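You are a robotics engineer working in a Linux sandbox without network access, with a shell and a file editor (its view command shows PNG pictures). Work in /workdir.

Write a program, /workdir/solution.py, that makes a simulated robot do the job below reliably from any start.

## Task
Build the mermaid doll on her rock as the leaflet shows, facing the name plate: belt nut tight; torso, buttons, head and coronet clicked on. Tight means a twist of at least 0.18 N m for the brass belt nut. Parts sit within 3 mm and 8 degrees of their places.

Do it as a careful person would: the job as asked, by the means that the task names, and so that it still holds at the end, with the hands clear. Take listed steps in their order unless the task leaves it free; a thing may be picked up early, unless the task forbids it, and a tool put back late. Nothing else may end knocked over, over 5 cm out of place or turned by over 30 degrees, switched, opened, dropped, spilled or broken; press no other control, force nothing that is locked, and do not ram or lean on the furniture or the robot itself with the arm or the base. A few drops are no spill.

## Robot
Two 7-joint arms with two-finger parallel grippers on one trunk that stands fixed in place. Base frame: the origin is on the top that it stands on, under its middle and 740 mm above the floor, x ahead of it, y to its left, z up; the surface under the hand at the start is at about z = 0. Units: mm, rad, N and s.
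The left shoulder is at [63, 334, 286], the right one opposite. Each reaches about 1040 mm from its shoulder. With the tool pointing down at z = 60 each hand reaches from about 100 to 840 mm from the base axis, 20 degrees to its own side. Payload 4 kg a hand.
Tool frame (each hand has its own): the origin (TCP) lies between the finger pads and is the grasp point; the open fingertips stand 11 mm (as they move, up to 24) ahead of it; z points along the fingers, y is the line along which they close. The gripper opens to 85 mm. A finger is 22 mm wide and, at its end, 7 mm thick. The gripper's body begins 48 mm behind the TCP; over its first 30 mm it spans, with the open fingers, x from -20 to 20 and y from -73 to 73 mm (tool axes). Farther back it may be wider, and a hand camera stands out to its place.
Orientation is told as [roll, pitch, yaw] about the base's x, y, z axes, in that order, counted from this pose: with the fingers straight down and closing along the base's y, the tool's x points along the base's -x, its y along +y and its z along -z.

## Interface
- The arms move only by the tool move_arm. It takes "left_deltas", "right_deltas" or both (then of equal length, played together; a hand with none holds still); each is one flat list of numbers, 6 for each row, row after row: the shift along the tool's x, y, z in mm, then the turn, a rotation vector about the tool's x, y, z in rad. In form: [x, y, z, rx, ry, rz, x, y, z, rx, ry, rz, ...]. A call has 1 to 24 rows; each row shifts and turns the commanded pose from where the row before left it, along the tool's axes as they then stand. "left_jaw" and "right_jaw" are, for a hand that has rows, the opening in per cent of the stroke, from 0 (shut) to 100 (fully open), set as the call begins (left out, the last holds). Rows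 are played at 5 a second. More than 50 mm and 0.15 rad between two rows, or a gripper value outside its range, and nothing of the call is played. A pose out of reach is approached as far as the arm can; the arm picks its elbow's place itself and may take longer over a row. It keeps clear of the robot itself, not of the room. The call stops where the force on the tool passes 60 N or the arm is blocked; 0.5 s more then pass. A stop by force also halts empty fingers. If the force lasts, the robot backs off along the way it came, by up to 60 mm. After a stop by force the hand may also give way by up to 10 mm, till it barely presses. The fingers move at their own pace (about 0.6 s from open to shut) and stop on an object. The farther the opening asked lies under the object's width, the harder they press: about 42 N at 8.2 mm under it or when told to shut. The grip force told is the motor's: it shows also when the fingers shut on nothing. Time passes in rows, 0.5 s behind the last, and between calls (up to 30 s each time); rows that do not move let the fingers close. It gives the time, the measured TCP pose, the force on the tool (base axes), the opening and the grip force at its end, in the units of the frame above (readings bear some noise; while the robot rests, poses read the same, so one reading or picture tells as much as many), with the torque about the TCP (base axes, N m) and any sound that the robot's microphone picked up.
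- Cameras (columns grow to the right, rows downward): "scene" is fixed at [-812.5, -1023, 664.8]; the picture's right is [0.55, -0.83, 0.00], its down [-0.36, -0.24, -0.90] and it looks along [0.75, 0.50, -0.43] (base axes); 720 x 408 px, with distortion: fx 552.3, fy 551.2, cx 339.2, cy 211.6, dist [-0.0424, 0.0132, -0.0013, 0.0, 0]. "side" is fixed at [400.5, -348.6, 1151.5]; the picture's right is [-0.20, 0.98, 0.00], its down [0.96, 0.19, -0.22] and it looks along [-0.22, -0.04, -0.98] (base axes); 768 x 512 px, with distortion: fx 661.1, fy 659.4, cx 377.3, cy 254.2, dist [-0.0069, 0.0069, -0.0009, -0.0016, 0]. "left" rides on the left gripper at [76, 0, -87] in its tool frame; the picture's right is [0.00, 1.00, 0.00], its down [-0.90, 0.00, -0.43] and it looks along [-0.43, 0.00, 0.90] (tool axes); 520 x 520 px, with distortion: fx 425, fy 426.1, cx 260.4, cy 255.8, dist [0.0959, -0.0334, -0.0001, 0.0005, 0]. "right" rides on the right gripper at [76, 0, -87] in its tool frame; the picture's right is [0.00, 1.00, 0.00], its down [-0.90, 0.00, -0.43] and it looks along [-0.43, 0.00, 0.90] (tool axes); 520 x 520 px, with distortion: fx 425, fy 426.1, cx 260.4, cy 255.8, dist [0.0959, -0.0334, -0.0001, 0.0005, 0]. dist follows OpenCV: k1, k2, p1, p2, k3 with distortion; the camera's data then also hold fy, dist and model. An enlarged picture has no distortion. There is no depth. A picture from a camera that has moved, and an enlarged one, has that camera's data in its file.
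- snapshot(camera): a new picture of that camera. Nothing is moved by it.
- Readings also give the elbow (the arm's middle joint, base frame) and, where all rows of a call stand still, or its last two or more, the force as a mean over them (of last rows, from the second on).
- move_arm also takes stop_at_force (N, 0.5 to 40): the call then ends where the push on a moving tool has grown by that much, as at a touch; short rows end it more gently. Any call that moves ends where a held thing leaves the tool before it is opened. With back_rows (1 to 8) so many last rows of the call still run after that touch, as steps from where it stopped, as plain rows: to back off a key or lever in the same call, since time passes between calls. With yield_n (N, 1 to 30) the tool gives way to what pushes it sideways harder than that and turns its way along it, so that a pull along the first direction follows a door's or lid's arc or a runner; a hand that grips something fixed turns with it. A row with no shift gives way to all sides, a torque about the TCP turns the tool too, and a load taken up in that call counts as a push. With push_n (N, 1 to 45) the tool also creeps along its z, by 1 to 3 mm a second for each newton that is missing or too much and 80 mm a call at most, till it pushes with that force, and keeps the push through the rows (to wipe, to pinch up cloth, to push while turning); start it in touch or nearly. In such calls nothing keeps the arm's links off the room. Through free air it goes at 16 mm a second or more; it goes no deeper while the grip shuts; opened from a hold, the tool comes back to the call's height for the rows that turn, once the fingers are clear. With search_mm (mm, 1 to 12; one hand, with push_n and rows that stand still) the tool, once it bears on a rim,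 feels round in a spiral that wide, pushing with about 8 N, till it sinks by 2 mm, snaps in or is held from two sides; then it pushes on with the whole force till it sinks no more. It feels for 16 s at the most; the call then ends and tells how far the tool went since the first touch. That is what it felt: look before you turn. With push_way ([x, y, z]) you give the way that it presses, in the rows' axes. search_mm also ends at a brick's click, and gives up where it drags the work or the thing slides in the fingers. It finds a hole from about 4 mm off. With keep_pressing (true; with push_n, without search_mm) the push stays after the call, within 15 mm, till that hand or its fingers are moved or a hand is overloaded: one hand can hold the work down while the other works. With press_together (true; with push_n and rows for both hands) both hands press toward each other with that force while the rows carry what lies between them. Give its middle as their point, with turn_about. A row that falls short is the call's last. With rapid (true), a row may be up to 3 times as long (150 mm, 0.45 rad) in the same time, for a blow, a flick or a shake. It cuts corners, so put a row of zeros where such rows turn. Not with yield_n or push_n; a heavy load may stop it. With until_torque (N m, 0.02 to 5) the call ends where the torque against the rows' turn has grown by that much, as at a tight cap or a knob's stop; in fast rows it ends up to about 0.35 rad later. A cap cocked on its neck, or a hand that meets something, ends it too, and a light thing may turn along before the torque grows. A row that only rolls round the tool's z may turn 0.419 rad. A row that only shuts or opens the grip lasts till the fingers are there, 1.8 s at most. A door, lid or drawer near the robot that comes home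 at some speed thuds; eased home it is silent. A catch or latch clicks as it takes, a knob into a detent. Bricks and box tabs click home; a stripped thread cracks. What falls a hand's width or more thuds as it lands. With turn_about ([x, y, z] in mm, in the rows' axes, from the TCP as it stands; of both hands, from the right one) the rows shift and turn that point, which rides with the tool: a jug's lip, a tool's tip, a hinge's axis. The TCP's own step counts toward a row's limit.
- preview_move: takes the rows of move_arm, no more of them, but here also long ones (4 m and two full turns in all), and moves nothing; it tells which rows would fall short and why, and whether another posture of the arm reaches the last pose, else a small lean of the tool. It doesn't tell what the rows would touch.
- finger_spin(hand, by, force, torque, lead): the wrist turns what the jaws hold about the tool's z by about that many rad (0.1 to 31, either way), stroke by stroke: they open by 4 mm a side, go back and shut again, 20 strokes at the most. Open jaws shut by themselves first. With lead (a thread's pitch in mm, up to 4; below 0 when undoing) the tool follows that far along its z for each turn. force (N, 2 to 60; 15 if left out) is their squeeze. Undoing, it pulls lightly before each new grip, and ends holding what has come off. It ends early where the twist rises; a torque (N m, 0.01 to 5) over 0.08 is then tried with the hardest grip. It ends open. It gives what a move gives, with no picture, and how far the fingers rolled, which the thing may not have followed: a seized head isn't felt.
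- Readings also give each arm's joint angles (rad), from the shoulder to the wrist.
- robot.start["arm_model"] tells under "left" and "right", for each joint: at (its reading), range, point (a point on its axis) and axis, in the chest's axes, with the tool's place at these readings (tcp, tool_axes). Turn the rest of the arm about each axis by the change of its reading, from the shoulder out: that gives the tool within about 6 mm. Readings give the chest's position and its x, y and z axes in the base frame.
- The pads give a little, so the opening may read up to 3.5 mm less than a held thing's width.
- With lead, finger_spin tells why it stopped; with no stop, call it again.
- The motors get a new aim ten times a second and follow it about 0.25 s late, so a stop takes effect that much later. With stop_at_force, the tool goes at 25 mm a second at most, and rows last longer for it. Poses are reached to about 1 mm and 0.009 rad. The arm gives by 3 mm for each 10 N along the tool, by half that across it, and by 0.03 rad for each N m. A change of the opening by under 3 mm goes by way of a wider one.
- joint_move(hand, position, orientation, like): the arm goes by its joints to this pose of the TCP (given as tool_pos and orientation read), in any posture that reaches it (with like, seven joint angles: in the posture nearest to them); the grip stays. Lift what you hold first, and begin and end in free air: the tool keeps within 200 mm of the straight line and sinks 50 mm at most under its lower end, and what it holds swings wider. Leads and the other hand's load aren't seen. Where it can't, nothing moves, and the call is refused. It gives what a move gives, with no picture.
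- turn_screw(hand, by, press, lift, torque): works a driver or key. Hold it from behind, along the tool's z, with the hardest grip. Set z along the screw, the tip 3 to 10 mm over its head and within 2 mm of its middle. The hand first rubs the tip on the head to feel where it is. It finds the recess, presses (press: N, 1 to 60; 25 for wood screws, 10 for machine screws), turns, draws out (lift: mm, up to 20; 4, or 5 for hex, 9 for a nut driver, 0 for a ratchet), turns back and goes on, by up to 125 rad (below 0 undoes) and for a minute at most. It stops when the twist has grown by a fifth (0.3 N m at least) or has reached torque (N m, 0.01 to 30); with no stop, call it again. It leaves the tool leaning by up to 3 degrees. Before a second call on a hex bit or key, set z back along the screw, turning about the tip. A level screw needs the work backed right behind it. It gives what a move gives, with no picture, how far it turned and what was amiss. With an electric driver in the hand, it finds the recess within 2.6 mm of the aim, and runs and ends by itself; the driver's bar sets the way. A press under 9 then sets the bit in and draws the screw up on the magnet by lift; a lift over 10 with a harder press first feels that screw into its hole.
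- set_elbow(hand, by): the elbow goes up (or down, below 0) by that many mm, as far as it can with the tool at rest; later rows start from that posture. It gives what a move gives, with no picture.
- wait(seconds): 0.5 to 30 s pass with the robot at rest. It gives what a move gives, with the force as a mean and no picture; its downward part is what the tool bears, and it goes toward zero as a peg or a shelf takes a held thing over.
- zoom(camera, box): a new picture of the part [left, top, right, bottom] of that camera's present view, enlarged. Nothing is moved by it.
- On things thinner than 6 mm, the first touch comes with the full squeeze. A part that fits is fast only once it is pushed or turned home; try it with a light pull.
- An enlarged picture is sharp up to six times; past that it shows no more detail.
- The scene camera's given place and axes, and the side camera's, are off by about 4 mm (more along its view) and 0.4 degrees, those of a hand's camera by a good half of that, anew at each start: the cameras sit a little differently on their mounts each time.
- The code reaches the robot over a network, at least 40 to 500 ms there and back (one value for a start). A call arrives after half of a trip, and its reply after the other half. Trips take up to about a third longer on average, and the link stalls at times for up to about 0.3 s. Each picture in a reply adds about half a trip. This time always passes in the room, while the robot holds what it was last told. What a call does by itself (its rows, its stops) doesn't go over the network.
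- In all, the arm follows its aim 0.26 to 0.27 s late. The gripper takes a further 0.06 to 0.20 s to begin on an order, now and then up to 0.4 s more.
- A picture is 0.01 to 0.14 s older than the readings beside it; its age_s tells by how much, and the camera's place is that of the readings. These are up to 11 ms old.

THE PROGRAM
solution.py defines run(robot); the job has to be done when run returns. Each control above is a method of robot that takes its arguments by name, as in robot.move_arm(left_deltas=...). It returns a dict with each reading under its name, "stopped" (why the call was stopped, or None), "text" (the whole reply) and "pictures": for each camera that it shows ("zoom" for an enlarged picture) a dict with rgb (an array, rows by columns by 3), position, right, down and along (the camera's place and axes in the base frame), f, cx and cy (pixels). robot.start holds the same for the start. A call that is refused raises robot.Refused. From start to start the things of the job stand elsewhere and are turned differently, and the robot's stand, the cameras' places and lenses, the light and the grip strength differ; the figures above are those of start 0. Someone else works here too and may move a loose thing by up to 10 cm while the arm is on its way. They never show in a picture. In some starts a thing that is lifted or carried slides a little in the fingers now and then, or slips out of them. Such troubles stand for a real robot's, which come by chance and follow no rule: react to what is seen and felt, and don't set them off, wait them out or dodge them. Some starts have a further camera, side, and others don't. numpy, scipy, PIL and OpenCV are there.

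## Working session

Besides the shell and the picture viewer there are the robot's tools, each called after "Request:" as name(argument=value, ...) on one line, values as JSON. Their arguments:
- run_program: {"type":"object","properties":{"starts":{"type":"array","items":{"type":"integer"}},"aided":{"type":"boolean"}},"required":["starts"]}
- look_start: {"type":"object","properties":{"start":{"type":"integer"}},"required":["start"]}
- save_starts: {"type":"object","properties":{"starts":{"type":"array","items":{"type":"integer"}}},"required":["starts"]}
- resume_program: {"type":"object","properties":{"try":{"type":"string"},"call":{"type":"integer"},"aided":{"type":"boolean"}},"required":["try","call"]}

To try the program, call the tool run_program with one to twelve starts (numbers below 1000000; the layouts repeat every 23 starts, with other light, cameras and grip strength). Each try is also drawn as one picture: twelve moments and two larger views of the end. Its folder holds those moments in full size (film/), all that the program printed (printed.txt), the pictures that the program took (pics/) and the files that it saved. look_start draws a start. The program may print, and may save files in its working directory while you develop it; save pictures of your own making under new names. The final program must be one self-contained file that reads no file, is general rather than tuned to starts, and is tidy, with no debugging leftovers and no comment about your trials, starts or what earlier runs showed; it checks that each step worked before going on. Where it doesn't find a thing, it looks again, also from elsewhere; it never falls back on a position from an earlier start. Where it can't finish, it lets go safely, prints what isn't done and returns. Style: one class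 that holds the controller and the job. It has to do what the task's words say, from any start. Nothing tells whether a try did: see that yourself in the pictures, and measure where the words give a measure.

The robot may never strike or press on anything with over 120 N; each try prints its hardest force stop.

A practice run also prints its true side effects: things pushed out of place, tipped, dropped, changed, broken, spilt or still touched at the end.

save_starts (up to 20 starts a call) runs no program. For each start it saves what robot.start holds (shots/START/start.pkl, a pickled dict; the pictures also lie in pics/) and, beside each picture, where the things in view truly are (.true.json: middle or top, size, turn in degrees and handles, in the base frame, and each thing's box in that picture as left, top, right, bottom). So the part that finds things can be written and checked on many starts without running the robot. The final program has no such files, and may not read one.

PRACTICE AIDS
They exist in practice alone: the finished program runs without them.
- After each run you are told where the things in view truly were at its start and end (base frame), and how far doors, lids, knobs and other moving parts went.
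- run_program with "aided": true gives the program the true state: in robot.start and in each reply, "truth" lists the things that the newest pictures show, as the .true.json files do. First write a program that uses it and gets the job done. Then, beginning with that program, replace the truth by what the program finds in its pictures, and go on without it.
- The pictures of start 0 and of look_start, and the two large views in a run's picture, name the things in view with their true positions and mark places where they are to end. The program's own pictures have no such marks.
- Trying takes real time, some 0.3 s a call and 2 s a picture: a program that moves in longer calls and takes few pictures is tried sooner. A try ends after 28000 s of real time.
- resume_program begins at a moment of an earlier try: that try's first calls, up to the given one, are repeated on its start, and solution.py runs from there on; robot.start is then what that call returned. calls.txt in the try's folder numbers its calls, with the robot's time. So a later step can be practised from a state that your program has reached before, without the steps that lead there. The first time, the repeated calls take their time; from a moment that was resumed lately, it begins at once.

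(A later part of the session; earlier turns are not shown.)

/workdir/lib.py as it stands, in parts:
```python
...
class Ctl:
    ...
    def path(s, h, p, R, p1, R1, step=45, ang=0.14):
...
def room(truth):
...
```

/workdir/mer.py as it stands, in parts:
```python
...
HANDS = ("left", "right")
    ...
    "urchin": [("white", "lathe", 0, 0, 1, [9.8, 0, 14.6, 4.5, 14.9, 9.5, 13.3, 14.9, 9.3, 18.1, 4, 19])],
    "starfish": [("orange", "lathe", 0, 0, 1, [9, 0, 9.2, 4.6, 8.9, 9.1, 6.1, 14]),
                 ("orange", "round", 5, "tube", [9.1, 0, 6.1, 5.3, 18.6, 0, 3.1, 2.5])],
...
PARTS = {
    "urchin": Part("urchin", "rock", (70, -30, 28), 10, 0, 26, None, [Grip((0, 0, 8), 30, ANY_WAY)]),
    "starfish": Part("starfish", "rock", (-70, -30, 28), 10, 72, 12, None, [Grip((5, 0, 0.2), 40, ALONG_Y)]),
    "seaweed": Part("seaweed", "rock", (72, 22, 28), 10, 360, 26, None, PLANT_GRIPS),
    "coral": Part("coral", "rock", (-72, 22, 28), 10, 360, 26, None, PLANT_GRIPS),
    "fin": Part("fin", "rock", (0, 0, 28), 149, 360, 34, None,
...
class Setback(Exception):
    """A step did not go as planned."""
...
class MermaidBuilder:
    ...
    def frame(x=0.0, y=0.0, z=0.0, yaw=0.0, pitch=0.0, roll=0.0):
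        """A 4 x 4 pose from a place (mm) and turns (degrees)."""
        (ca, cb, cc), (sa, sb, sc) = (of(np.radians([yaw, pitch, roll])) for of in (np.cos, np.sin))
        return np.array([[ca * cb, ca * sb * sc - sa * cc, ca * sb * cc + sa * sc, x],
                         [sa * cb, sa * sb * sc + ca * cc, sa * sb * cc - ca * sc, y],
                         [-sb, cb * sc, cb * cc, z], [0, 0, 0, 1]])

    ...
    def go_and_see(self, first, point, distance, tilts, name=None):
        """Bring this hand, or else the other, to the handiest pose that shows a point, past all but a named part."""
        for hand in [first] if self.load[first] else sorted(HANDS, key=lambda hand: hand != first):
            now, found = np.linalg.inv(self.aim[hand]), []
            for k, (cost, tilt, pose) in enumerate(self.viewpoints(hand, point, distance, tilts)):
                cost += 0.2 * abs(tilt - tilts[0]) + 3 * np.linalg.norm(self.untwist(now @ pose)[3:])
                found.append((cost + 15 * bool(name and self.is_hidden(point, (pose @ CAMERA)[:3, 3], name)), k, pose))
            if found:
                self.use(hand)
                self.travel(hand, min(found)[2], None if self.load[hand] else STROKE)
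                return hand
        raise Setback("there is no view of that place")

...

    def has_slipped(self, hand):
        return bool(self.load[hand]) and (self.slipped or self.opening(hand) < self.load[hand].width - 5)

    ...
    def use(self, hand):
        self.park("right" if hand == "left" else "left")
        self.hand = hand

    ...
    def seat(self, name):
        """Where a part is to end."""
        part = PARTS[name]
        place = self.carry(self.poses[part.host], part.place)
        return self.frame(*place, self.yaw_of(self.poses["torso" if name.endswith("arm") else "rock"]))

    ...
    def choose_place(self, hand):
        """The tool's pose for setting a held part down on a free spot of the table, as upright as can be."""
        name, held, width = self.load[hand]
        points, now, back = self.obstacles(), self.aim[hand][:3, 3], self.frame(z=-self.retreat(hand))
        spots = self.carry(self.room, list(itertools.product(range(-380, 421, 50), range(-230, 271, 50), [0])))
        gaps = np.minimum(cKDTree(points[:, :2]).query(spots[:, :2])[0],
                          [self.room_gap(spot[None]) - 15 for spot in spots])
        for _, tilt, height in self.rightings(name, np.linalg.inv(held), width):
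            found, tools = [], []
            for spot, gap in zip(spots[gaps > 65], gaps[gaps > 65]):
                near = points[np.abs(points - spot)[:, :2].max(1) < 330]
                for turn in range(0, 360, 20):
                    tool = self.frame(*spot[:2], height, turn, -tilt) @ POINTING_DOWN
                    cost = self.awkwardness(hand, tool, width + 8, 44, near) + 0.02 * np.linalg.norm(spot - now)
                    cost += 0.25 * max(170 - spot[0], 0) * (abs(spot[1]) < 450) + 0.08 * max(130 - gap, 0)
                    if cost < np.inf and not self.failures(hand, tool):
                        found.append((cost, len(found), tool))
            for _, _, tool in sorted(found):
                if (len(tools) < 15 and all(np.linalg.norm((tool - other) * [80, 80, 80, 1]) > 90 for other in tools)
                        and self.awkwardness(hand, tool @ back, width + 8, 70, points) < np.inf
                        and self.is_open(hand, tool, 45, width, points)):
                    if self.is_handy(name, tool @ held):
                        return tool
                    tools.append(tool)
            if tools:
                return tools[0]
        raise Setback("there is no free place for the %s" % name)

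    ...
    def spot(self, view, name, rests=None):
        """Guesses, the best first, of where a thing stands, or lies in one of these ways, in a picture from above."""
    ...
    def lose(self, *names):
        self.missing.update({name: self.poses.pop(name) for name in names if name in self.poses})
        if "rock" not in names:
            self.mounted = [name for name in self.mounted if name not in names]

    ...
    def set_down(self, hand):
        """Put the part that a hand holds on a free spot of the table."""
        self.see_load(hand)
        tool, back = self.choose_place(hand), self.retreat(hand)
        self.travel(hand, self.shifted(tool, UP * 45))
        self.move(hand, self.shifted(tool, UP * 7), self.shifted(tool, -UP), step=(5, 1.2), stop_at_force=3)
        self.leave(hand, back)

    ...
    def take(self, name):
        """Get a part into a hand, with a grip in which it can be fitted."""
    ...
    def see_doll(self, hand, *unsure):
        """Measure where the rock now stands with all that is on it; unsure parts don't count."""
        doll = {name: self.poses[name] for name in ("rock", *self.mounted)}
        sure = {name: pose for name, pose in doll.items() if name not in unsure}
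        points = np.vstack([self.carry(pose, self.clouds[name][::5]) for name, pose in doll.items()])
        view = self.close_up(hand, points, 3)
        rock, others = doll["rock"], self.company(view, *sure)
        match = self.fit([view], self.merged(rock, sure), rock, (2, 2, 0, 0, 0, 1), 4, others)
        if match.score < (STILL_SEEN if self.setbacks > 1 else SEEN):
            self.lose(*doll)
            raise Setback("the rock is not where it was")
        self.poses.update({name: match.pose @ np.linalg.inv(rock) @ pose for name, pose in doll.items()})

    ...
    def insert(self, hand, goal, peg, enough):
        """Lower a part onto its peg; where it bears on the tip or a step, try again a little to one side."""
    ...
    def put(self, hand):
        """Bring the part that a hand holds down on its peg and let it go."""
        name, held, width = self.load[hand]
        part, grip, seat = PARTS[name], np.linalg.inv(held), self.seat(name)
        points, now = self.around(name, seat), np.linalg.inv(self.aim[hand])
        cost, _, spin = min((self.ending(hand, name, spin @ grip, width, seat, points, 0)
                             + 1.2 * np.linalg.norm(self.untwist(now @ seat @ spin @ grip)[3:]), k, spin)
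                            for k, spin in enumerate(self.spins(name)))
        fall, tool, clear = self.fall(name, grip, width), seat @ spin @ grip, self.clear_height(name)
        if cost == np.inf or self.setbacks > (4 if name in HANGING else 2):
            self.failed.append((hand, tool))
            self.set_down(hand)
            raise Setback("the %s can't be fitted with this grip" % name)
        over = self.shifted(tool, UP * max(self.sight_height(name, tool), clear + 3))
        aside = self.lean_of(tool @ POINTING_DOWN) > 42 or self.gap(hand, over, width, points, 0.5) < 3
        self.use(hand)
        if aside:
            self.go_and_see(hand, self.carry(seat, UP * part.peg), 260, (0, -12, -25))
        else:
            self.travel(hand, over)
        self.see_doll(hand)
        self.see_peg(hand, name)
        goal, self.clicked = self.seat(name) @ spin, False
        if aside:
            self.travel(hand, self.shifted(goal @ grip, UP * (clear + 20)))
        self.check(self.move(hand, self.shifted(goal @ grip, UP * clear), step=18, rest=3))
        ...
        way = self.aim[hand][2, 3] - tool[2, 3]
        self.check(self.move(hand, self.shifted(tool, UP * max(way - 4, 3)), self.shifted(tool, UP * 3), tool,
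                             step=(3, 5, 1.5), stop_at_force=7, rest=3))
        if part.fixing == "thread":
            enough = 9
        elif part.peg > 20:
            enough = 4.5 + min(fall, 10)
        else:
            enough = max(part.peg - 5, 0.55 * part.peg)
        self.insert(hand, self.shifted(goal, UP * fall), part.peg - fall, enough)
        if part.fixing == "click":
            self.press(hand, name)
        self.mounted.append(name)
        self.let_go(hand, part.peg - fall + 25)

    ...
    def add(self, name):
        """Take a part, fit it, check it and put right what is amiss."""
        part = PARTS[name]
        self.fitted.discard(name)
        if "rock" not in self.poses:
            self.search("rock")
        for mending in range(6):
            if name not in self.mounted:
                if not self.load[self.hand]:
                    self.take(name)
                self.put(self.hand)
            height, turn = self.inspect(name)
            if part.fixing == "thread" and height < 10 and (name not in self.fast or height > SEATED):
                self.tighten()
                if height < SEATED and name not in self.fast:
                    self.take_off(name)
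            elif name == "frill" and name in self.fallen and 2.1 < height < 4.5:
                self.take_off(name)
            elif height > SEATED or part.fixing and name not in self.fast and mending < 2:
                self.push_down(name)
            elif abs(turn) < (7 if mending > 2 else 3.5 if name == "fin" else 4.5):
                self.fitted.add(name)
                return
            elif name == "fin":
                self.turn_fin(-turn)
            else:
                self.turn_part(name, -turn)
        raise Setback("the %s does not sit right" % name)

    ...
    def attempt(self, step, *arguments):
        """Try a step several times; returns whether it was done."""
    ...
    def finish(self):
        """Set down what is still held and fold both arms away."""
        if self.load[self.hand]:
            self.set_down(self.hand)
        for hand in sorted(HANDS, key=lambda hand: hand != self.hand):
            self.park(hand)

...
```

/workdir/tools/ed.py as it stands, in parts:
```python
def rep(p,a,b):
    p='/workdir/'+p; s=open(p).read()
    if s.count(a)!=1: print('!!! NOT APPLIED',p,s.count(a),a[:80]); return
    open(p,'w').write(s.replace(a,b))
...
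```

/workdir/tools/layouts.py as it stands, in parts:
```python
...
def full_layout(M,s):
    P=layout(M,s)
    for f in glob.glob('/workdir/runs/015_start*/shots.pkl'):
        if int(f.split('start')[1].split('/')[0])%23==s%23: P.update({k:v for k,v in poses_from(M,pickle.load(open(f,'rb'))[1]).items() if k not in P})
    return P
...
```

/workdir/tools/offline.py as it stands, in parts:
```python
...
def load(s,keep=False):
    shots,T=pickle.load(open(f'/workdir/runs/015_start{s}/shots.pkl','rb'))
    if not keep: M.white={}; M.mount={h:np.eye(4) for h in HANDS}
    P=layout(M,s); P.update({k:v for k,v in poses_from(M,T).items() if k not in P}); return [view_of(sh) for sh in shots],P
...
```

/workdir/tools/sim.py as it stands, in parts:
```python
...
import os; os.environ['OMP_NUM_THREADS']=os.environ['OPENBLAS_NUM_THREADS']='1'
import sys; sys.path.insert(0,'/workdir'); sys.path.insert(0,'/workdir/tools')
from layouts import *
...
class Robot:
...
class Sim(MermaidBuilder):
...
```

View /tmp/g.png

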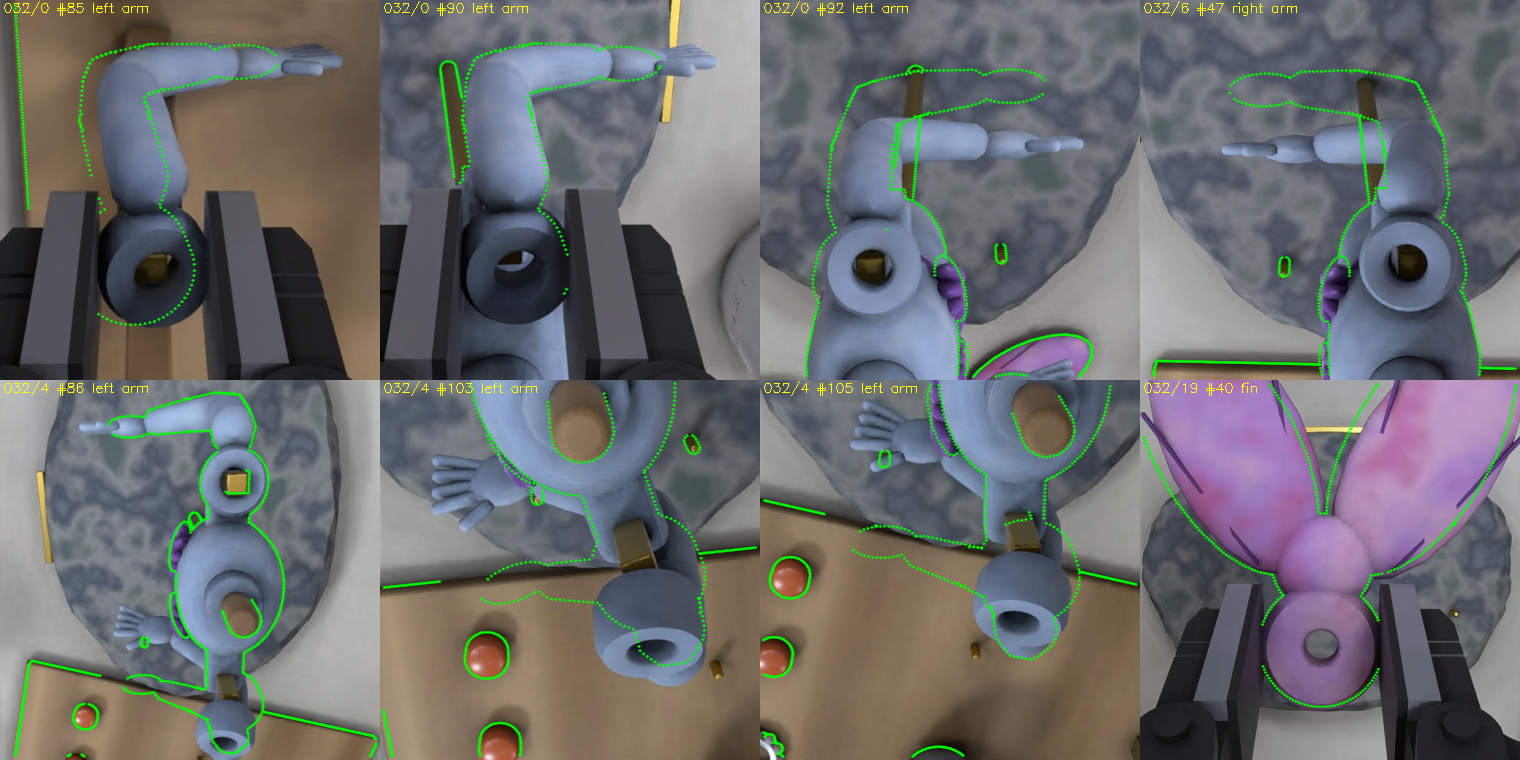

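```bash
cd /workdir/tools; python3 - <<'E'
from ed import rep
rep('src/70_job.py','''        else:
            enough = max(part.peg - 5, 0.55 * part.peg)''','''        else:
            enough = 5 if name.endswith("arm") else max(part.peg - 5, 0.55 * part.peg)''')
rep('src/40_moves.py','''    def has_slipped(self, hand):''','''    def loaded_hand(self):
        """The hand that holds a part, or None."""
        return next((hand for hand in HANDS if self.load[hand]), None)

    def has_slipped(self, hand):''')
rep('src/70_job.py','''                if not self.load[self.hand]:
                    self.take(name)
                self.put(self.hand)''','''                if not self.loaded_hand():
                    self.take(name)
                self.put(self.loaded_hand())''')
rep('src/70_job.py','''        self.use(hand)
        if aside:
            self.go_and_see''','''        if aside:
            self.go_and_see''')
rep('src/70_job.py','''peg and let it go."""
''','''peg and let it go."""
        self.use(hand)
''')
rep('src/70_job.py','''        if self.load[self.hand]:
            self.set_down(self.hand)''','''        if self.loaded_hand():
            self.use(self.loaded_hand())
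            self.set_down(self.hand)''')
rep('src/50_plan.py','''                near = points[np.abs(points - spot)[:, :2].max(1) < 330]
''','''                near = points[np.abs(points - spot)[:, :2].max(1) < 330]
                detour = 0.015 * np.linalg.norm(spot - now) + 0.025 * np.linalg.norm(spot - self.room[:3, 3])
                cramp = (0.25 if abs(spot[1]) < 450 else 0.12) * max(170 - spot[0], 0) + 0.08 * max(130 - gap, 0)
''')
rep('src/50_plan.py','''44, near) + 0.02 * np.linalg.norm(spot - now)
                    cost += 0.25 * max(170 - spot[0], 0) * (abs(spot[1]) < 450) + 0.08 * max(130 - gap, 0)
''','''44, near) + detour + cramp
''')
rep('src/50_plan.py','''                if (len(tools) < 15 and all(np.linalg.norm((tool - other) * [80, 80, 80, 1]) > 90 for other in tools)''',
'''                weights = [80, 80, 80, 1] if len(tools) < 12 else [0, 0, 0, 1]
                if (all(np.linalg.norm((tool - other) * weights) > 90 for other in tools)''')
E
cd ..; python3 build.py; awk 'length>120' mer.py; cat > /tmp/s3.py <<'E'
import sys; sys.path.insert(0,'/workdir/tools')
from sim import *
def setup(s,name):
    R=Robot(None); M=Sim(R); M.poses=dict(full_layout(G,s)); M.room=M.poses['rock']; M.name=name; M.lives=3; order=list(PARTS)
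    for n in order[:order.index(name)]: M.poses[n]=M.seat(n); M.mounted.append(n); M.fitted.add(n); M.taken.add(n)
    return R,M
R,M=setup(8,'starfish'); M.poses['starfish']=M.frame(-30,-851,0,-168); R.true=dict(M.poses); t=time.time()
print(M.attempt(M.add,'starfish'),M.steps,R.flags,'%.0f'%(time.time()-t),flush=True)
R,M=setup(19,'fin'); R.true=dict(M.poses); n=[0]
def sd(hand,*a):
    n[0]+=1
    if n[0]==1: M.lose('rock',*M.mounted); raise Setback('the rock is not where it was')
M.see_doll=sd
def rec(hand,view,name): M.steps.append('seen by '+hand); M.poses.update({k:R.true[k] for k in ['rock']+M.mounted})
M.recognise=rec
print(M.attempt(M.add,'fin'),M.steps,R.flags); M.finish(); print(R.flags)
E
(timeout 100 python3 /tmp/s3.py; cd tools; timeout 100 python3 nominal.py 8 16 | sed 's/ur:.*co:/../') & (for k in 3 101 102 111 112 118 121 122 123 141 143 147 153; do timeout 30 python3 tools/sim.py $k, | cut -c1-220; done); wait
```

```text
ok   3 L18 coral table gap 2 at [-175.  -29.] | . <94> fin:R0/15 slid R0/2 set . <94> R30/24 set . <0> R12/17 put12 |  4s
ok   101 L7 starfish table gap 19 at [-229.   19.] | . <180> R41/76 set . <0> R0/5 put0 |  2s
True ['R0/6', 'set', 'L-12/27', 'put12'] [] 8
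ok   102 L10 seaweed table gap 29 at [-159.   -4.] | . <91> R15/17 set . <0> R0/11 put0 |  2s
ok   111 L10 torso tray gap 3 at [120.  57.] | . <82> L15/71 set L0/6 put0 |  3s
ok   112 L4 right arm tray gap 2 at [155.  17.] | . <60> L0/14 set . <60> R-42/41 put19 |  5s
ok   118 L8 wig tray gap 2 at [166. -14.] | . <90> R0/11 set[46. 58. 67.] . <46> L0/5 set[-0. 56. 83.] . <46> R47/33 put1 |  14s
ok   121 L6 starfish table gap 17 at [-172.  -81.] | . <0> R0/9 put0 |  1s
8 True simtime 1072 ..R0/4>0 ['LOADHIT tray@take>lift:-2'] 21s
16 True simtime 908 ..L0/4>0 ['LOADHIT tray@take>lift:-2'] 14s
ok   122 L19 seaweed table gap 10 at [-257. -117.] | . <95> cora:L34/27 slid cora:R-32/20 slid L41/46 set . <95> L41/29 set . <0> R0/9 put0 |  7s
ok   123 L0 coral table gap 39 at [-211. -165.] | . <94> RAKE . <94> L-60/39 set . <0> L-12/20 put12 |  2s
ok   141 L8 starfish rock gap 9 at [-94. -28.] | . <0> L-15/27 set L-12/24 put12 |  2s
ok   143 L21 coral table gap 18 at [-191.    1.] | . <89> L30/32 set R-6/11 put6 |  2s
ok   147 L1 teal tail table gap 10 at [-10. 127.] | . <71> L0/5 set . <0> R0/8 put0 |  2s
ok   153 L16 left arm tray gap 2 at [173. -53.] | . <96> L15/25 set . <60> R41/51 put19 |  4s
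Traceback (most recent call last):
  File "/tmp/s3.py", line 16, in <module>
    print(M.attempt(M.add,'fin'),M.steps,R.flags); M.finish(); print(R.flags)
          ~~~~~~~~~^^^^^^^^^^^^^
  File "/workdir/mer.py", line 2055, in attempt
    step(*arguments)
    ~~~~^^^^^^^^^^^^
  File "/workdir/mer.py", line 2000, in add
    self.search("rock")
    ~~~~~~~~~~~^^^^^^^^
  File "/workdir/mer.py", line 1515, in search
    self.go_and_see(hand, point, distance, (-25, -10))
    ~~~~~~~~~~~~~~~^^^^^^^^^^^^^^^^^^^^^^^^^^^^^^^^^^^
  File "/workdir/mer.py", line 625, in go_and_see
    self.travel(hand, min(found)[2], None if self.load[hand] else STROKE)
    ~~~~~~~~~~~^^^^^^^^^^^^^^^^^^^^^^^^^^^^^^^^^^^^^^^^^^^^^^^^^^^^^^^^^^
  File "/workdir/mer.py", line 956, in travel
    self.arrive(hand, goal, self.move(hand, *way, opening=opening, rest=2))
                            ~~~~~~~~~^^^^^^^^^^^^^^^^^^^^^^^^^^^^^^^^^^^^^
  File "/workdir/mer.py", line 805, in move
    reply = self.call("move_arm", **{hand + "_deltas": np.ravel(rows[:24]).tolist()}, **options)
  File "/workdir/mer.py", line 765, in call
    reply = getattr(self.robot, control)(**arguments)
  File "/workdir/tools/sim.py", line 71, in move_arm
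    if gone>5: gone=0; s.check(h,s.cmd[h]@G.twist(row*(i+1)/k))
                       ~~~~~~~^^^^^^^^^^^^^^^^^^^^^^^^^^^^^^^^^
  File "/workdir/tools/sim.py", line 50, in check
    if np.linalg.norm(L.mean(0)-s.m.seat(s.held[1])[:3,3]+0,axis=0)>0 and np.linalg.norm((T@s.held[2]-s.m.seat(s.held[1]))[:2,3])>4 and np.linalg.norm((T@s.held[2]-s.origin)[:3,3])>6 and (pts.max(0)>L.min(0)).all() and (pts.min(0)<L.max(0)).all():
                                ~~~~~~~~^^^^^^^^^^^
  File "/workdir/mer.py", line 1023, in seat
    place = self.carry(self.poses[part.host], part.place)
                       ~~~~~~~~~~^^^^^^^^^^^
KeyError: 'rock'
```

```bash
cd /workdir; ls; cat /tmp/s3.py | head -80; cat build.py
```

```text
__pycache__
build.py
dev.py
fallback_028.py
grid.py
lc
ld
le
lg
lib.py
mer.py
mer_used.py
pics
runs
shots
solution.py
src
src_ctx10
src_ctx11
src_ctx12
src_ctx13
src_ctx5
src_ctx8
src_ctx9
start0
tidy_031.py
tools
import sys; sys.path.insert(0,'/workdir/tools')
from sim import *
def setup(s,name):
    R=Robot(None); M=Sim(R); M.poses=dict(full_layout(G,s)); M.room=M.poses['rock']; M.name=name; M.lives=3; order=list(PARTS)
    for n in order[:order.index(name)]: M.poses[n]=M.seat(n); M.mounted.append(n); M.fitted.add(n); M.taken.add(n)
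    return R,M
R,M=setup(8,'starfish'); M.poses['starfish']=M.frame(-30,-851,0,-168); R.true=dict(M.poses); t=time.time()
print(M.attempt(M.add,'starfish'),M.steps,R.flags,'%.0f'%(time.time()-t),flush=True)
R,M=setup(19,'fin'); R.true=dict(M.poses); n=[0]
def sd(hand,*a):
    n[0]+=1
    if n[0]==1: M.lose('rock',*M.mounted); raise Setback('the rock is not where it was')
M.see_doll=sd
def rec(hand,view,name): M.steps.append('seen by '+hand); M.poses.update({k:R.true[k] for k in ['rock']+M.mounted})
M.recognise=rec
print(M.attempt(M.add,'fin'),M.steps,R.flags); M.finish(); print(R.flags)
import glob,sys
src=''.join(open(f).read() for f in sorted(glob.glob('/workdir/src/[0-9]*.py')))
open('/workdir/mer.py','w').write(src)
if len(sys.argv)>1: open('/workdir/solution.py','w').write(src)
```

```bash
cd /workdir; diff tidy_031.py mer.py | head -300; wc -l tidy_031.py mer.py
```

```text
777a778,781
>     def loaded_hand(self):
>         """The hand that holds a part, or None."""
>         return next((hand for hand in HANDS if self.load[hand]), None)
> 
1172a1177,1178
>                 detour = 0.015 * np.linalg.norm(spot - now) + 0.025 * np.linalg.norm(spot - self.room[:3, 3])
>                 cramp = (0.25 if abs(spot[1]) < 450 else 0.12) * max(170 - spot[0], 0) + 0.08 * max(130 - gap, 0)
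1175,1176c1181
<                     cost = self.awkwardness(hand, tool, width + 8, 44, near) + 0.02 * np.linalg.norm(spot - now)
<                     cost += 0.25 * max(170 - spot[0], 0) * (abs(spot[1]) < 450) + 0.08 * max(130 - gap, 0)
---
>                     cost = self.awkwardness(hand, tool, width + 8, 44, near) + detour + cramp
1180c1185,1186
<                 if (len(tools) < 15 and all(np.linalg.norm((tool - other) * [80, 80, 80, 1]) > 90 for other in tools)
---
>                 weights = [80, 80, 80, 1] if len(tools) < 12 else [0, 0, 0, 1]
>                 if (all(np.linalg.norm((tool - other) * weights) > 90 for other in tools)
1827a1834
>         self.use(hand)
1835c1842
<         if cost == np.inf or self.setbacks > 2:
---
>         if cost == np.inf or self.setbacks > (4 if name in HANGING else 2):
1841d1847
<         self.use(hand)
1862c1868
<             enough = max(part.peg - 5, 0.55 * part.peg)
---
>             enough = 5 if name.endswith("arm") else max(part.peg - 5, 0.55 * part.peg)
1997c2003
<                 if not self.load[self.hand]:
---
>                 if not self.loaded_hand():
1999c2005
<                 self.put(self.hand)
---
>                 self.put(self.loaded_hand())
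2058c2064,2065
<         if self.load[self.hand]:
---
>         if self.loaded_hand():
>             self.use(self.loaded_hand())
2085a2093,2094
>         left += ["%s (in place, but not felt or heard to be fast)" % name
>                  for name in self.fitted - self.fast if PARTS[name].fixing]
  2090 tidy_031.py
  2099 mer.py
  4189 total
```

```bash
cd /workdir; sed -e "s/^R,M=setup(19,'fin'); R.true=dict(M.poses); n=\[0\]/R,M=setup(19,'fin'); R.true=dict(M.poses); n=[0]; R.check=lambda *a,**k:None/" /tmp/s3.py | sed -e '7,8d' > /tmp/s4.py; timeout 100 python3 /tmp/s4.py 2>&1 | tail -20; sed -n 1820,2099p mer.py
```

```text
True ['R-26/31', '!the rock is not where it was.', '.', 'seen by right', 'put26'] []
[]
        for force in (14, 24, 36):
            if not self.clicked:
                self.rise(hand, -force / 3 - 6, step=1.2, stop_at_force=force)
        if self.clicked:
            self.fast.add(name)

    def clear_height(self, name):
        """How far above its seat a held part is clear of its peg and of the doll round it."""
        seat, points = self.seat(name), self.obstacles()
        top = points[np.linalg.norm(points[:, :2] - seat[:2, 3], axis=1) < 60, 2].max()
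        return max(top - seat[2, 3] - self.clouds[name][:, 2].min(), PARTS[name].peg) + 12

    def put(self, hand):
        """Bring the part that a hand holds down on its peg and let it go."""
        self.use(hand)
        name, held, width = self.load[hand]
        part, grip, seat = PARTS[name], np.linalg.inv(held), self.seat(name)
        points, now = self.around(name, seat), np.linalg.inv(self.aim[hand])
        cost, _, spin = min((self.ending(hand, name, spin @ grip, width, seat, points, 0)
                             + 1.2 * np.linalg.norm(self.untwist(now @ seat @ spin @ grip)[3:]), k, spin)
                            for k, spin in enumerate(self.spins(name)))
        fall, tool, clear = self.fall(name, grip, width), seat @ spin @ grip, self.clear_height(name)
        if cost == np.inf or self.setbacks > (4 if name in HANGING else 2):
            self.failed.append((hand, tool))
            self.set_down(hand)
            raise Setback("the %s can't be fitted with this grip" % name)
        over = self.shifted(tool, UP * max(self.sight_height(name, tool), clear + 3))
        aside = self.lean_of(tool @ POINTING_DOWN) > 42 or self.gap(hand, over, width, points, 0.5) < 3
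        if aside:
            self.go_and_see(hand, self.carry(seat, UP * part.peg), 260, (0, -12, -25))
        else:
            self.travel(hand, over)
        self.see_doll(hand)
        self.see_peg(hand, name)
        goal, self.clicked = self.seat(name) @ spin, False
        if aside:
            self.travel(hand, self.shifted(goal @ grip, UP * (clear + 20)))
        self.check(self.move(hand, self.shifted(goal @ grip, UP * clear), step=18, rest=3))
        self.see_load(hand)
        tool = self.shifted(goal, UP * (part.peg + 3)) @ np.linalg.inv(self.load[hand].pose)
        way = self.aim[hand][2, 3] - tool[2, 3]
        self.check(self.move(hand, self.shifted(tool, UP * max(way - 4, 3)), self.shifted(tool, UP * 3), tool,
                             step=(3, 5, 1.5), stop_at_force=7, rest=3))
        if part.fixing == "thread":
            enough = 9
        elif part.peg > 20:
            enough = 4.5 + min(fall, 10)
        else:
            enough = 5 if name.endswith("arm") else max(part.peg - 5, 0.55 * part.peg)
        self.insert(hand, self.shifted(goal, UP * fall), part.peg - fall, enough)
        if part.fixing == "click":
            self.press(hand, name)
        self.mounted.append(name)
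        self.let_go(hand, part.peg - fall + 25)

    # ------------------------------------------------------------------ checking a part and putting it right

    def inspect(self, name):
        """Measure a part on its peg: how far it stands above its seat and how far it is turned."""
        part, shape = PARTS[name], self.shapes[name]
        top = int(np.clip(self.poses[name][2, 3] - self.seat(name)[2, 3], 0, part.peg))
        hand = self.go_and_see(self.hand, self.middle(name, self.seat(name)), 190 + 0.6 * part.peg, (0, 15, -12, -25))
        self.see_doll(hand, name)
        seat = self.seat(name)
        view = self.close_up(hand, np.vstack([self.carry(self.shifted(seat, UP * height), self.clouds[name])
                                              for height in (0, top)]), 10)
        others, spread = self.company(view, name), (0.5, 0.5, 3, 1.5, 1.5, 8 * bool(part.period))
        low = self.frame(*seat[:3, 3], self.yaw_of(self.poses[name]))
        match = self.fit([view], shape, low, spread, 4, others)
        if match.score < 1.6 * SEEN:
            turns = (0, -14, 14, -28, 28, -42, 42) if part.period else (0,)
            starts = [self.shifted(self.turned(low, turn), UP * height)
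                      for height in range(0, top + 12, 6) for turn in turns[:3 if height else None]]
            other = self.best(self.fit([view], shape, start, spread, 4, others) for start in starts)
            match = other if other.score > match.score + 0.03 else match
        self.poses[name] = match.pose
        if match.score < STILL_SEEN:
            self.lose(name)
            raise Setback("the %s is not on its peg" % name)
        height = match.pose[2, 3] - seat[2, 3]
        if height < SEATED:
            self.poses[name] = self.fit([view], shape, self.frame(*seat[:3, 3], self.yaw_of(match.pose)),
                                        (0.4, 0.4, 0, 0, 0, spread[5]), 2, others).pose
        if name == "head":
            self.poses[name] = self.faced(view, self.poses[name], 24, self.poses[name])
        return height, self.wrap(self.yaw_of(self.poses[name]) - self.yaw_of(seat), part.period) if part.period else 0

    def poke(self, name, *wishes, **options):
        """The hand, made ready, and the tool's pose for touching a part with the fingertips."""
        choice = (self.choose_poke(name, *wishes, **options)
                  or self.choose_poke(name, *wishes, **options, spare=0))
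        if choice is None:
            raise Setback("the fingertips can't get at the %s" % name)
        self.use(choice.hand)
        return choice.hand, choice.grip

    def push_down(self, name):
        """Push a part home with a fingertip on either side of its peg."""
        part, cloud, seat = PARTS[name], self.clouds[name], self.seat(name)
        opening = 0 if part.fixing else 21 if name == "necklace" else 13
        out = np.hypot(cloud[:, 0], cloud[:, 1])
        top = cloud[(out >= opening / 2) & (out < opening / 2 + 9), 2].max()
        high = self.frame(*seat[:2, 3], self.poses[name][2, 3], self.yaw_of(self.poses[name]))
        low = self.shifted(high, UP * (seat[2, 3] - high[2, 3]))
        hand, tip = self.poke(name, (0, 0, top), opening, [high, low])
        over = self.shifted(low @ tip, UP * (max(part.peg, cloud[:, 2].max()) - top + 25))
        self.travel(hand, over, opening)
        self.clicked = False
        self.move(hand, self.shifted(high @ tip, UP * 6), self.shifted(low @ tip, UP * 6),
                  self.shifted(low @ tip, UP * -4), step=(5, 3, 1.5), stop_at_force=8)
        if part.fixing == "click":
            self.press(hand, name)
        self.rise(hand, 10, step=5)
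        self.check(self.move(hand, over, step=20))

    def grasp_on_peg(self, name, squeeze):
        choice = self.choose(name, self.poses[name])
        if choice is None:
            raise Setback("there is no free grip on the %s" % name)
        self.grasp(name, choice, squeeze)
        return choice.hand

    def take_off(self, name):
        """Take a part that has proved to be upside down off its peg, and set it down on the table."""
        hand = self.grasp_on_peg(name, STROKE)
        if self.rise(hand, self.clear_height(name) + 15, step=3, stop_at_force=4)["stopped"]:
            self.mounted.append(name)
            self.let_go(hand, PARTS[name].peg + 25)
            raise Setback("the %s does not come off" % name)
        self.fallen.discard(name)
        self.load[hand] = self.load[hand]._replace(pose=self.flipped(name, self.load[hand].pose))
        self.set_down(hand)

    def turn_part(self, name, turn):
        """Grip a part on its peg and turn it, as far as it goes easily."""
        goal = self.turned(self.poses[name], turn)
        hand = self.grasp_on_peg(name, 4)
        grip = np.linalg.inv(self.load[hand].pose)
        pose = self.aim[hand] @ self.load[hand].pose
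        turn = self.wrap(self.yaw_of(goal) - self.yaw_of(pose))
        arc = [self.turned(pose, step) @ grip for step in np.linspace(0, turn, 5 + int(abs(turn) / 3))[1:]]
        self.move(hand, *arc, until_torque=0.15, rest=2)
        self.mounted.append(name)
        self.let_go(hand, PARTS[name].peg + 25)

    def turn_fin(self, turn):
        """Nudge the fin round the rod by this turn, with shut fingers between its lobes."""
        pose, seat = self.poses["fin"], self.seat("fin")
        hand, tip = self.poke("fin", (0, -66, 3), 0, [pose, seat], clear=2.5)
        for slack in np.sign(turn) * np.arange(0, 25, 0.5):
            x, y, z = self.carry(np.linalg.inv(self.frame(yaw=slack) @ tip), self.clouds["fin"]).T
            if ((np.abs(x) < 11.3) & (np.abs(y) < 7.3) & (z < self.fingertip(0))).any():
                break
        self.travel(hand, self.shifted(pose @ tip, UP * 45), 0)
        self.check(self.move(hand, pose @ tip, step=4, stop_at_force=6, rest=1))
        arc = [self.turned(pose, step) @ tip for step in np.linspace(0, turn + slack, 6)[1:]]
        self.move(hand, *arc, step=1.5, stop_at_force=6, rest=2)
        self.poses["fin"] = self.turned(pose, turn)
        self.check(self.move(hand, seat @ tip, self.shifted(seat @ tip, UP * 45), step=(3, 10)))

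    def tighten(self):
        """Spin the nut down its thread until the twist rises."""
        seat = self.seat("nut")
        hand, tip = self.poke("nut", (0, 0, 5), PARTS["nut"].grips[0].width + 8, [seat], tilts=(0,))
        self.travel(hand, self.shifted(seat @ tip, UP * 50), PARTS["nut"].grips[0].width + 8)
        for _ in range(4):
            self.check(self.move(hand, seat @ tip, step=4, stop_at_force=7, rest=2))
            reply = self.call("finger_spin", hand=hand, by=20, force=20, torque=NUT_TORQUE, lead=1)
            self.aim[hand] = self.tool(hand)
            tip = self.turned(tip, self.yaw_of(self.aim[hand] @ np.linalg.inv(seat @ tip)))
            if "twist" in (reply["stopped"] or ""):
                self.fast.add("nut")
                break
        self.check(self.rise(hand, 50, step=10))

    def add(self, name):
        """Take a part, fit it, check it and put right what is amiss."""
        part = PARTS[name]
        self.fitted.discard(name)
        if "rock" not in self.poses:
            self.search("rock")
        for mending in range(6):
            if name not in self.mounted:
                if not self.loaded_hand():
                    self.take(name)
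                self.put(self.loaded_hand())
            height, turn = self.inspect(name)
            if part.fixing == "thread" and height < 10 and (name not in self.fast or height > SEATED):
                self.tighten()
                if height < SEATED and name not in self.fast:
                    self.take_off(name)
            elif name == "frill" and name in self.fallen and 2.1 < height < 4.5:
                self.take_off(name)
            elif height > SEATED or part.fixing and name not in self.fast and mending < 2:
                self.push_down(name)
            elif abs(turn) < (7 if mending > 2 else 3.5 if name == "fin" else 4.5):
                self.fitted.add(name)
                return
            elif name == "fin":
                self.turn_fin(-turn)
            else:
                self.turn_part(name, -turn)
        raise Setback("the %s does not sit right" % name)

    # ------------------------------------------------------------------ the job

    def note_fall(self, hand):
        """Note where a part that has left the fingers may be: on its peg, or somewhere under the hand."""
        name, held, _ = self.load[hand]
        pose, self.load[hand] = self.tool(hand) @ held, None
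        if PARTS[name].host in self.poses and np.linalg.norm((pose - self.seat(name))[:2, 3]) < 6:
            self.poses[name] = pose
            self.mounted.append(name)
        else:
            self.missing[name] = pose
            self.fallen.add(name)
        if self.room is not None and np.linalg.norm((pose - self.room)[:2, 3]) < 200:
            self.struck |= self.fitted & set(FREE_TO_TURN) - ({"fin"} if "nut" in self.fast else set())

    def recover(self):
        """After a setback, note a part that has left the fingers and draw the hand up into free air."""
        hand = self.hand
        self.setbacks += 1
        if self.has_slipped(hand):
            self.note_fall(hand)
        if not self.load[hand]:
            self.jaws(hand, self.opening(hand) + 9)
        here = self.aim[hand] = self.tool(hand)
        if here[2, 3] < 80 or not self.is_free(hand, [here], self.opening(hand), self.obstacles(), 25):
            self.rise(hand, 60, step=5, stop_at_force=15, rest=2)

    def attempt(self, step, *arguments):
        """Try a step several times; returns whether it was done."""
        for _ in range(15):
            try:
                step(*arguments)
                return True
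            except (Setback, self.robot.Refused) as setback:
                print("Setback: %s." % setback)
                self.recover()
        return False

    def finish(self):
        """Set down what is still held and fold both arms away."""
        if self.loaded_hand():
            self.use(self.loaded_hand())
            self.set_down(self.hand)
        for hand in sorted(HANDS, key=lambda hand: hand != self.hand):
            self.park(hand)

    def assemble(self):
        if self.attempt(self.survey):
            for name in PARTS:
                if not self.attempt(self.add, name):
                    break
                while self.struck:
                    self.attempt(self.add, self.struck.pop())

    def within(self, seconds, step, *arguments):
        """Do a step, but break it off after so many seconds; returns whether it came to its end."""
        self.deadline = self.readings["time"] + seconds
        try:
            step(*arguments)
        except Overdue:
            print("This takes too long.")
            return False
        return True

    def build(self):
        if not self.within(PATIENCE, self.assemble):
            self.within(30, self.recover)
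        self.within(200, self.attempt, self.finish)
        left = [name for name in PARTS if name not in self.fitted]
        left += ["%s (in place, but not felt or heard to be fast)" % name
                 for name in self.fitted - self.fast if PARTS[name].fixing]
        print("Not done: %s." % ", ".join(left) if left else "The mermaid is built.")


def run(robot):
    MermaidBuilder(robot).build()
```

```bash
cd /workdir; python3 build.py x; cp solution.py tidy_033.py; python3 -c "import solution"; python3 -m pyflakes solution.py 2>&1 | head
```

```text
python3.13: No module named pyflakes
```

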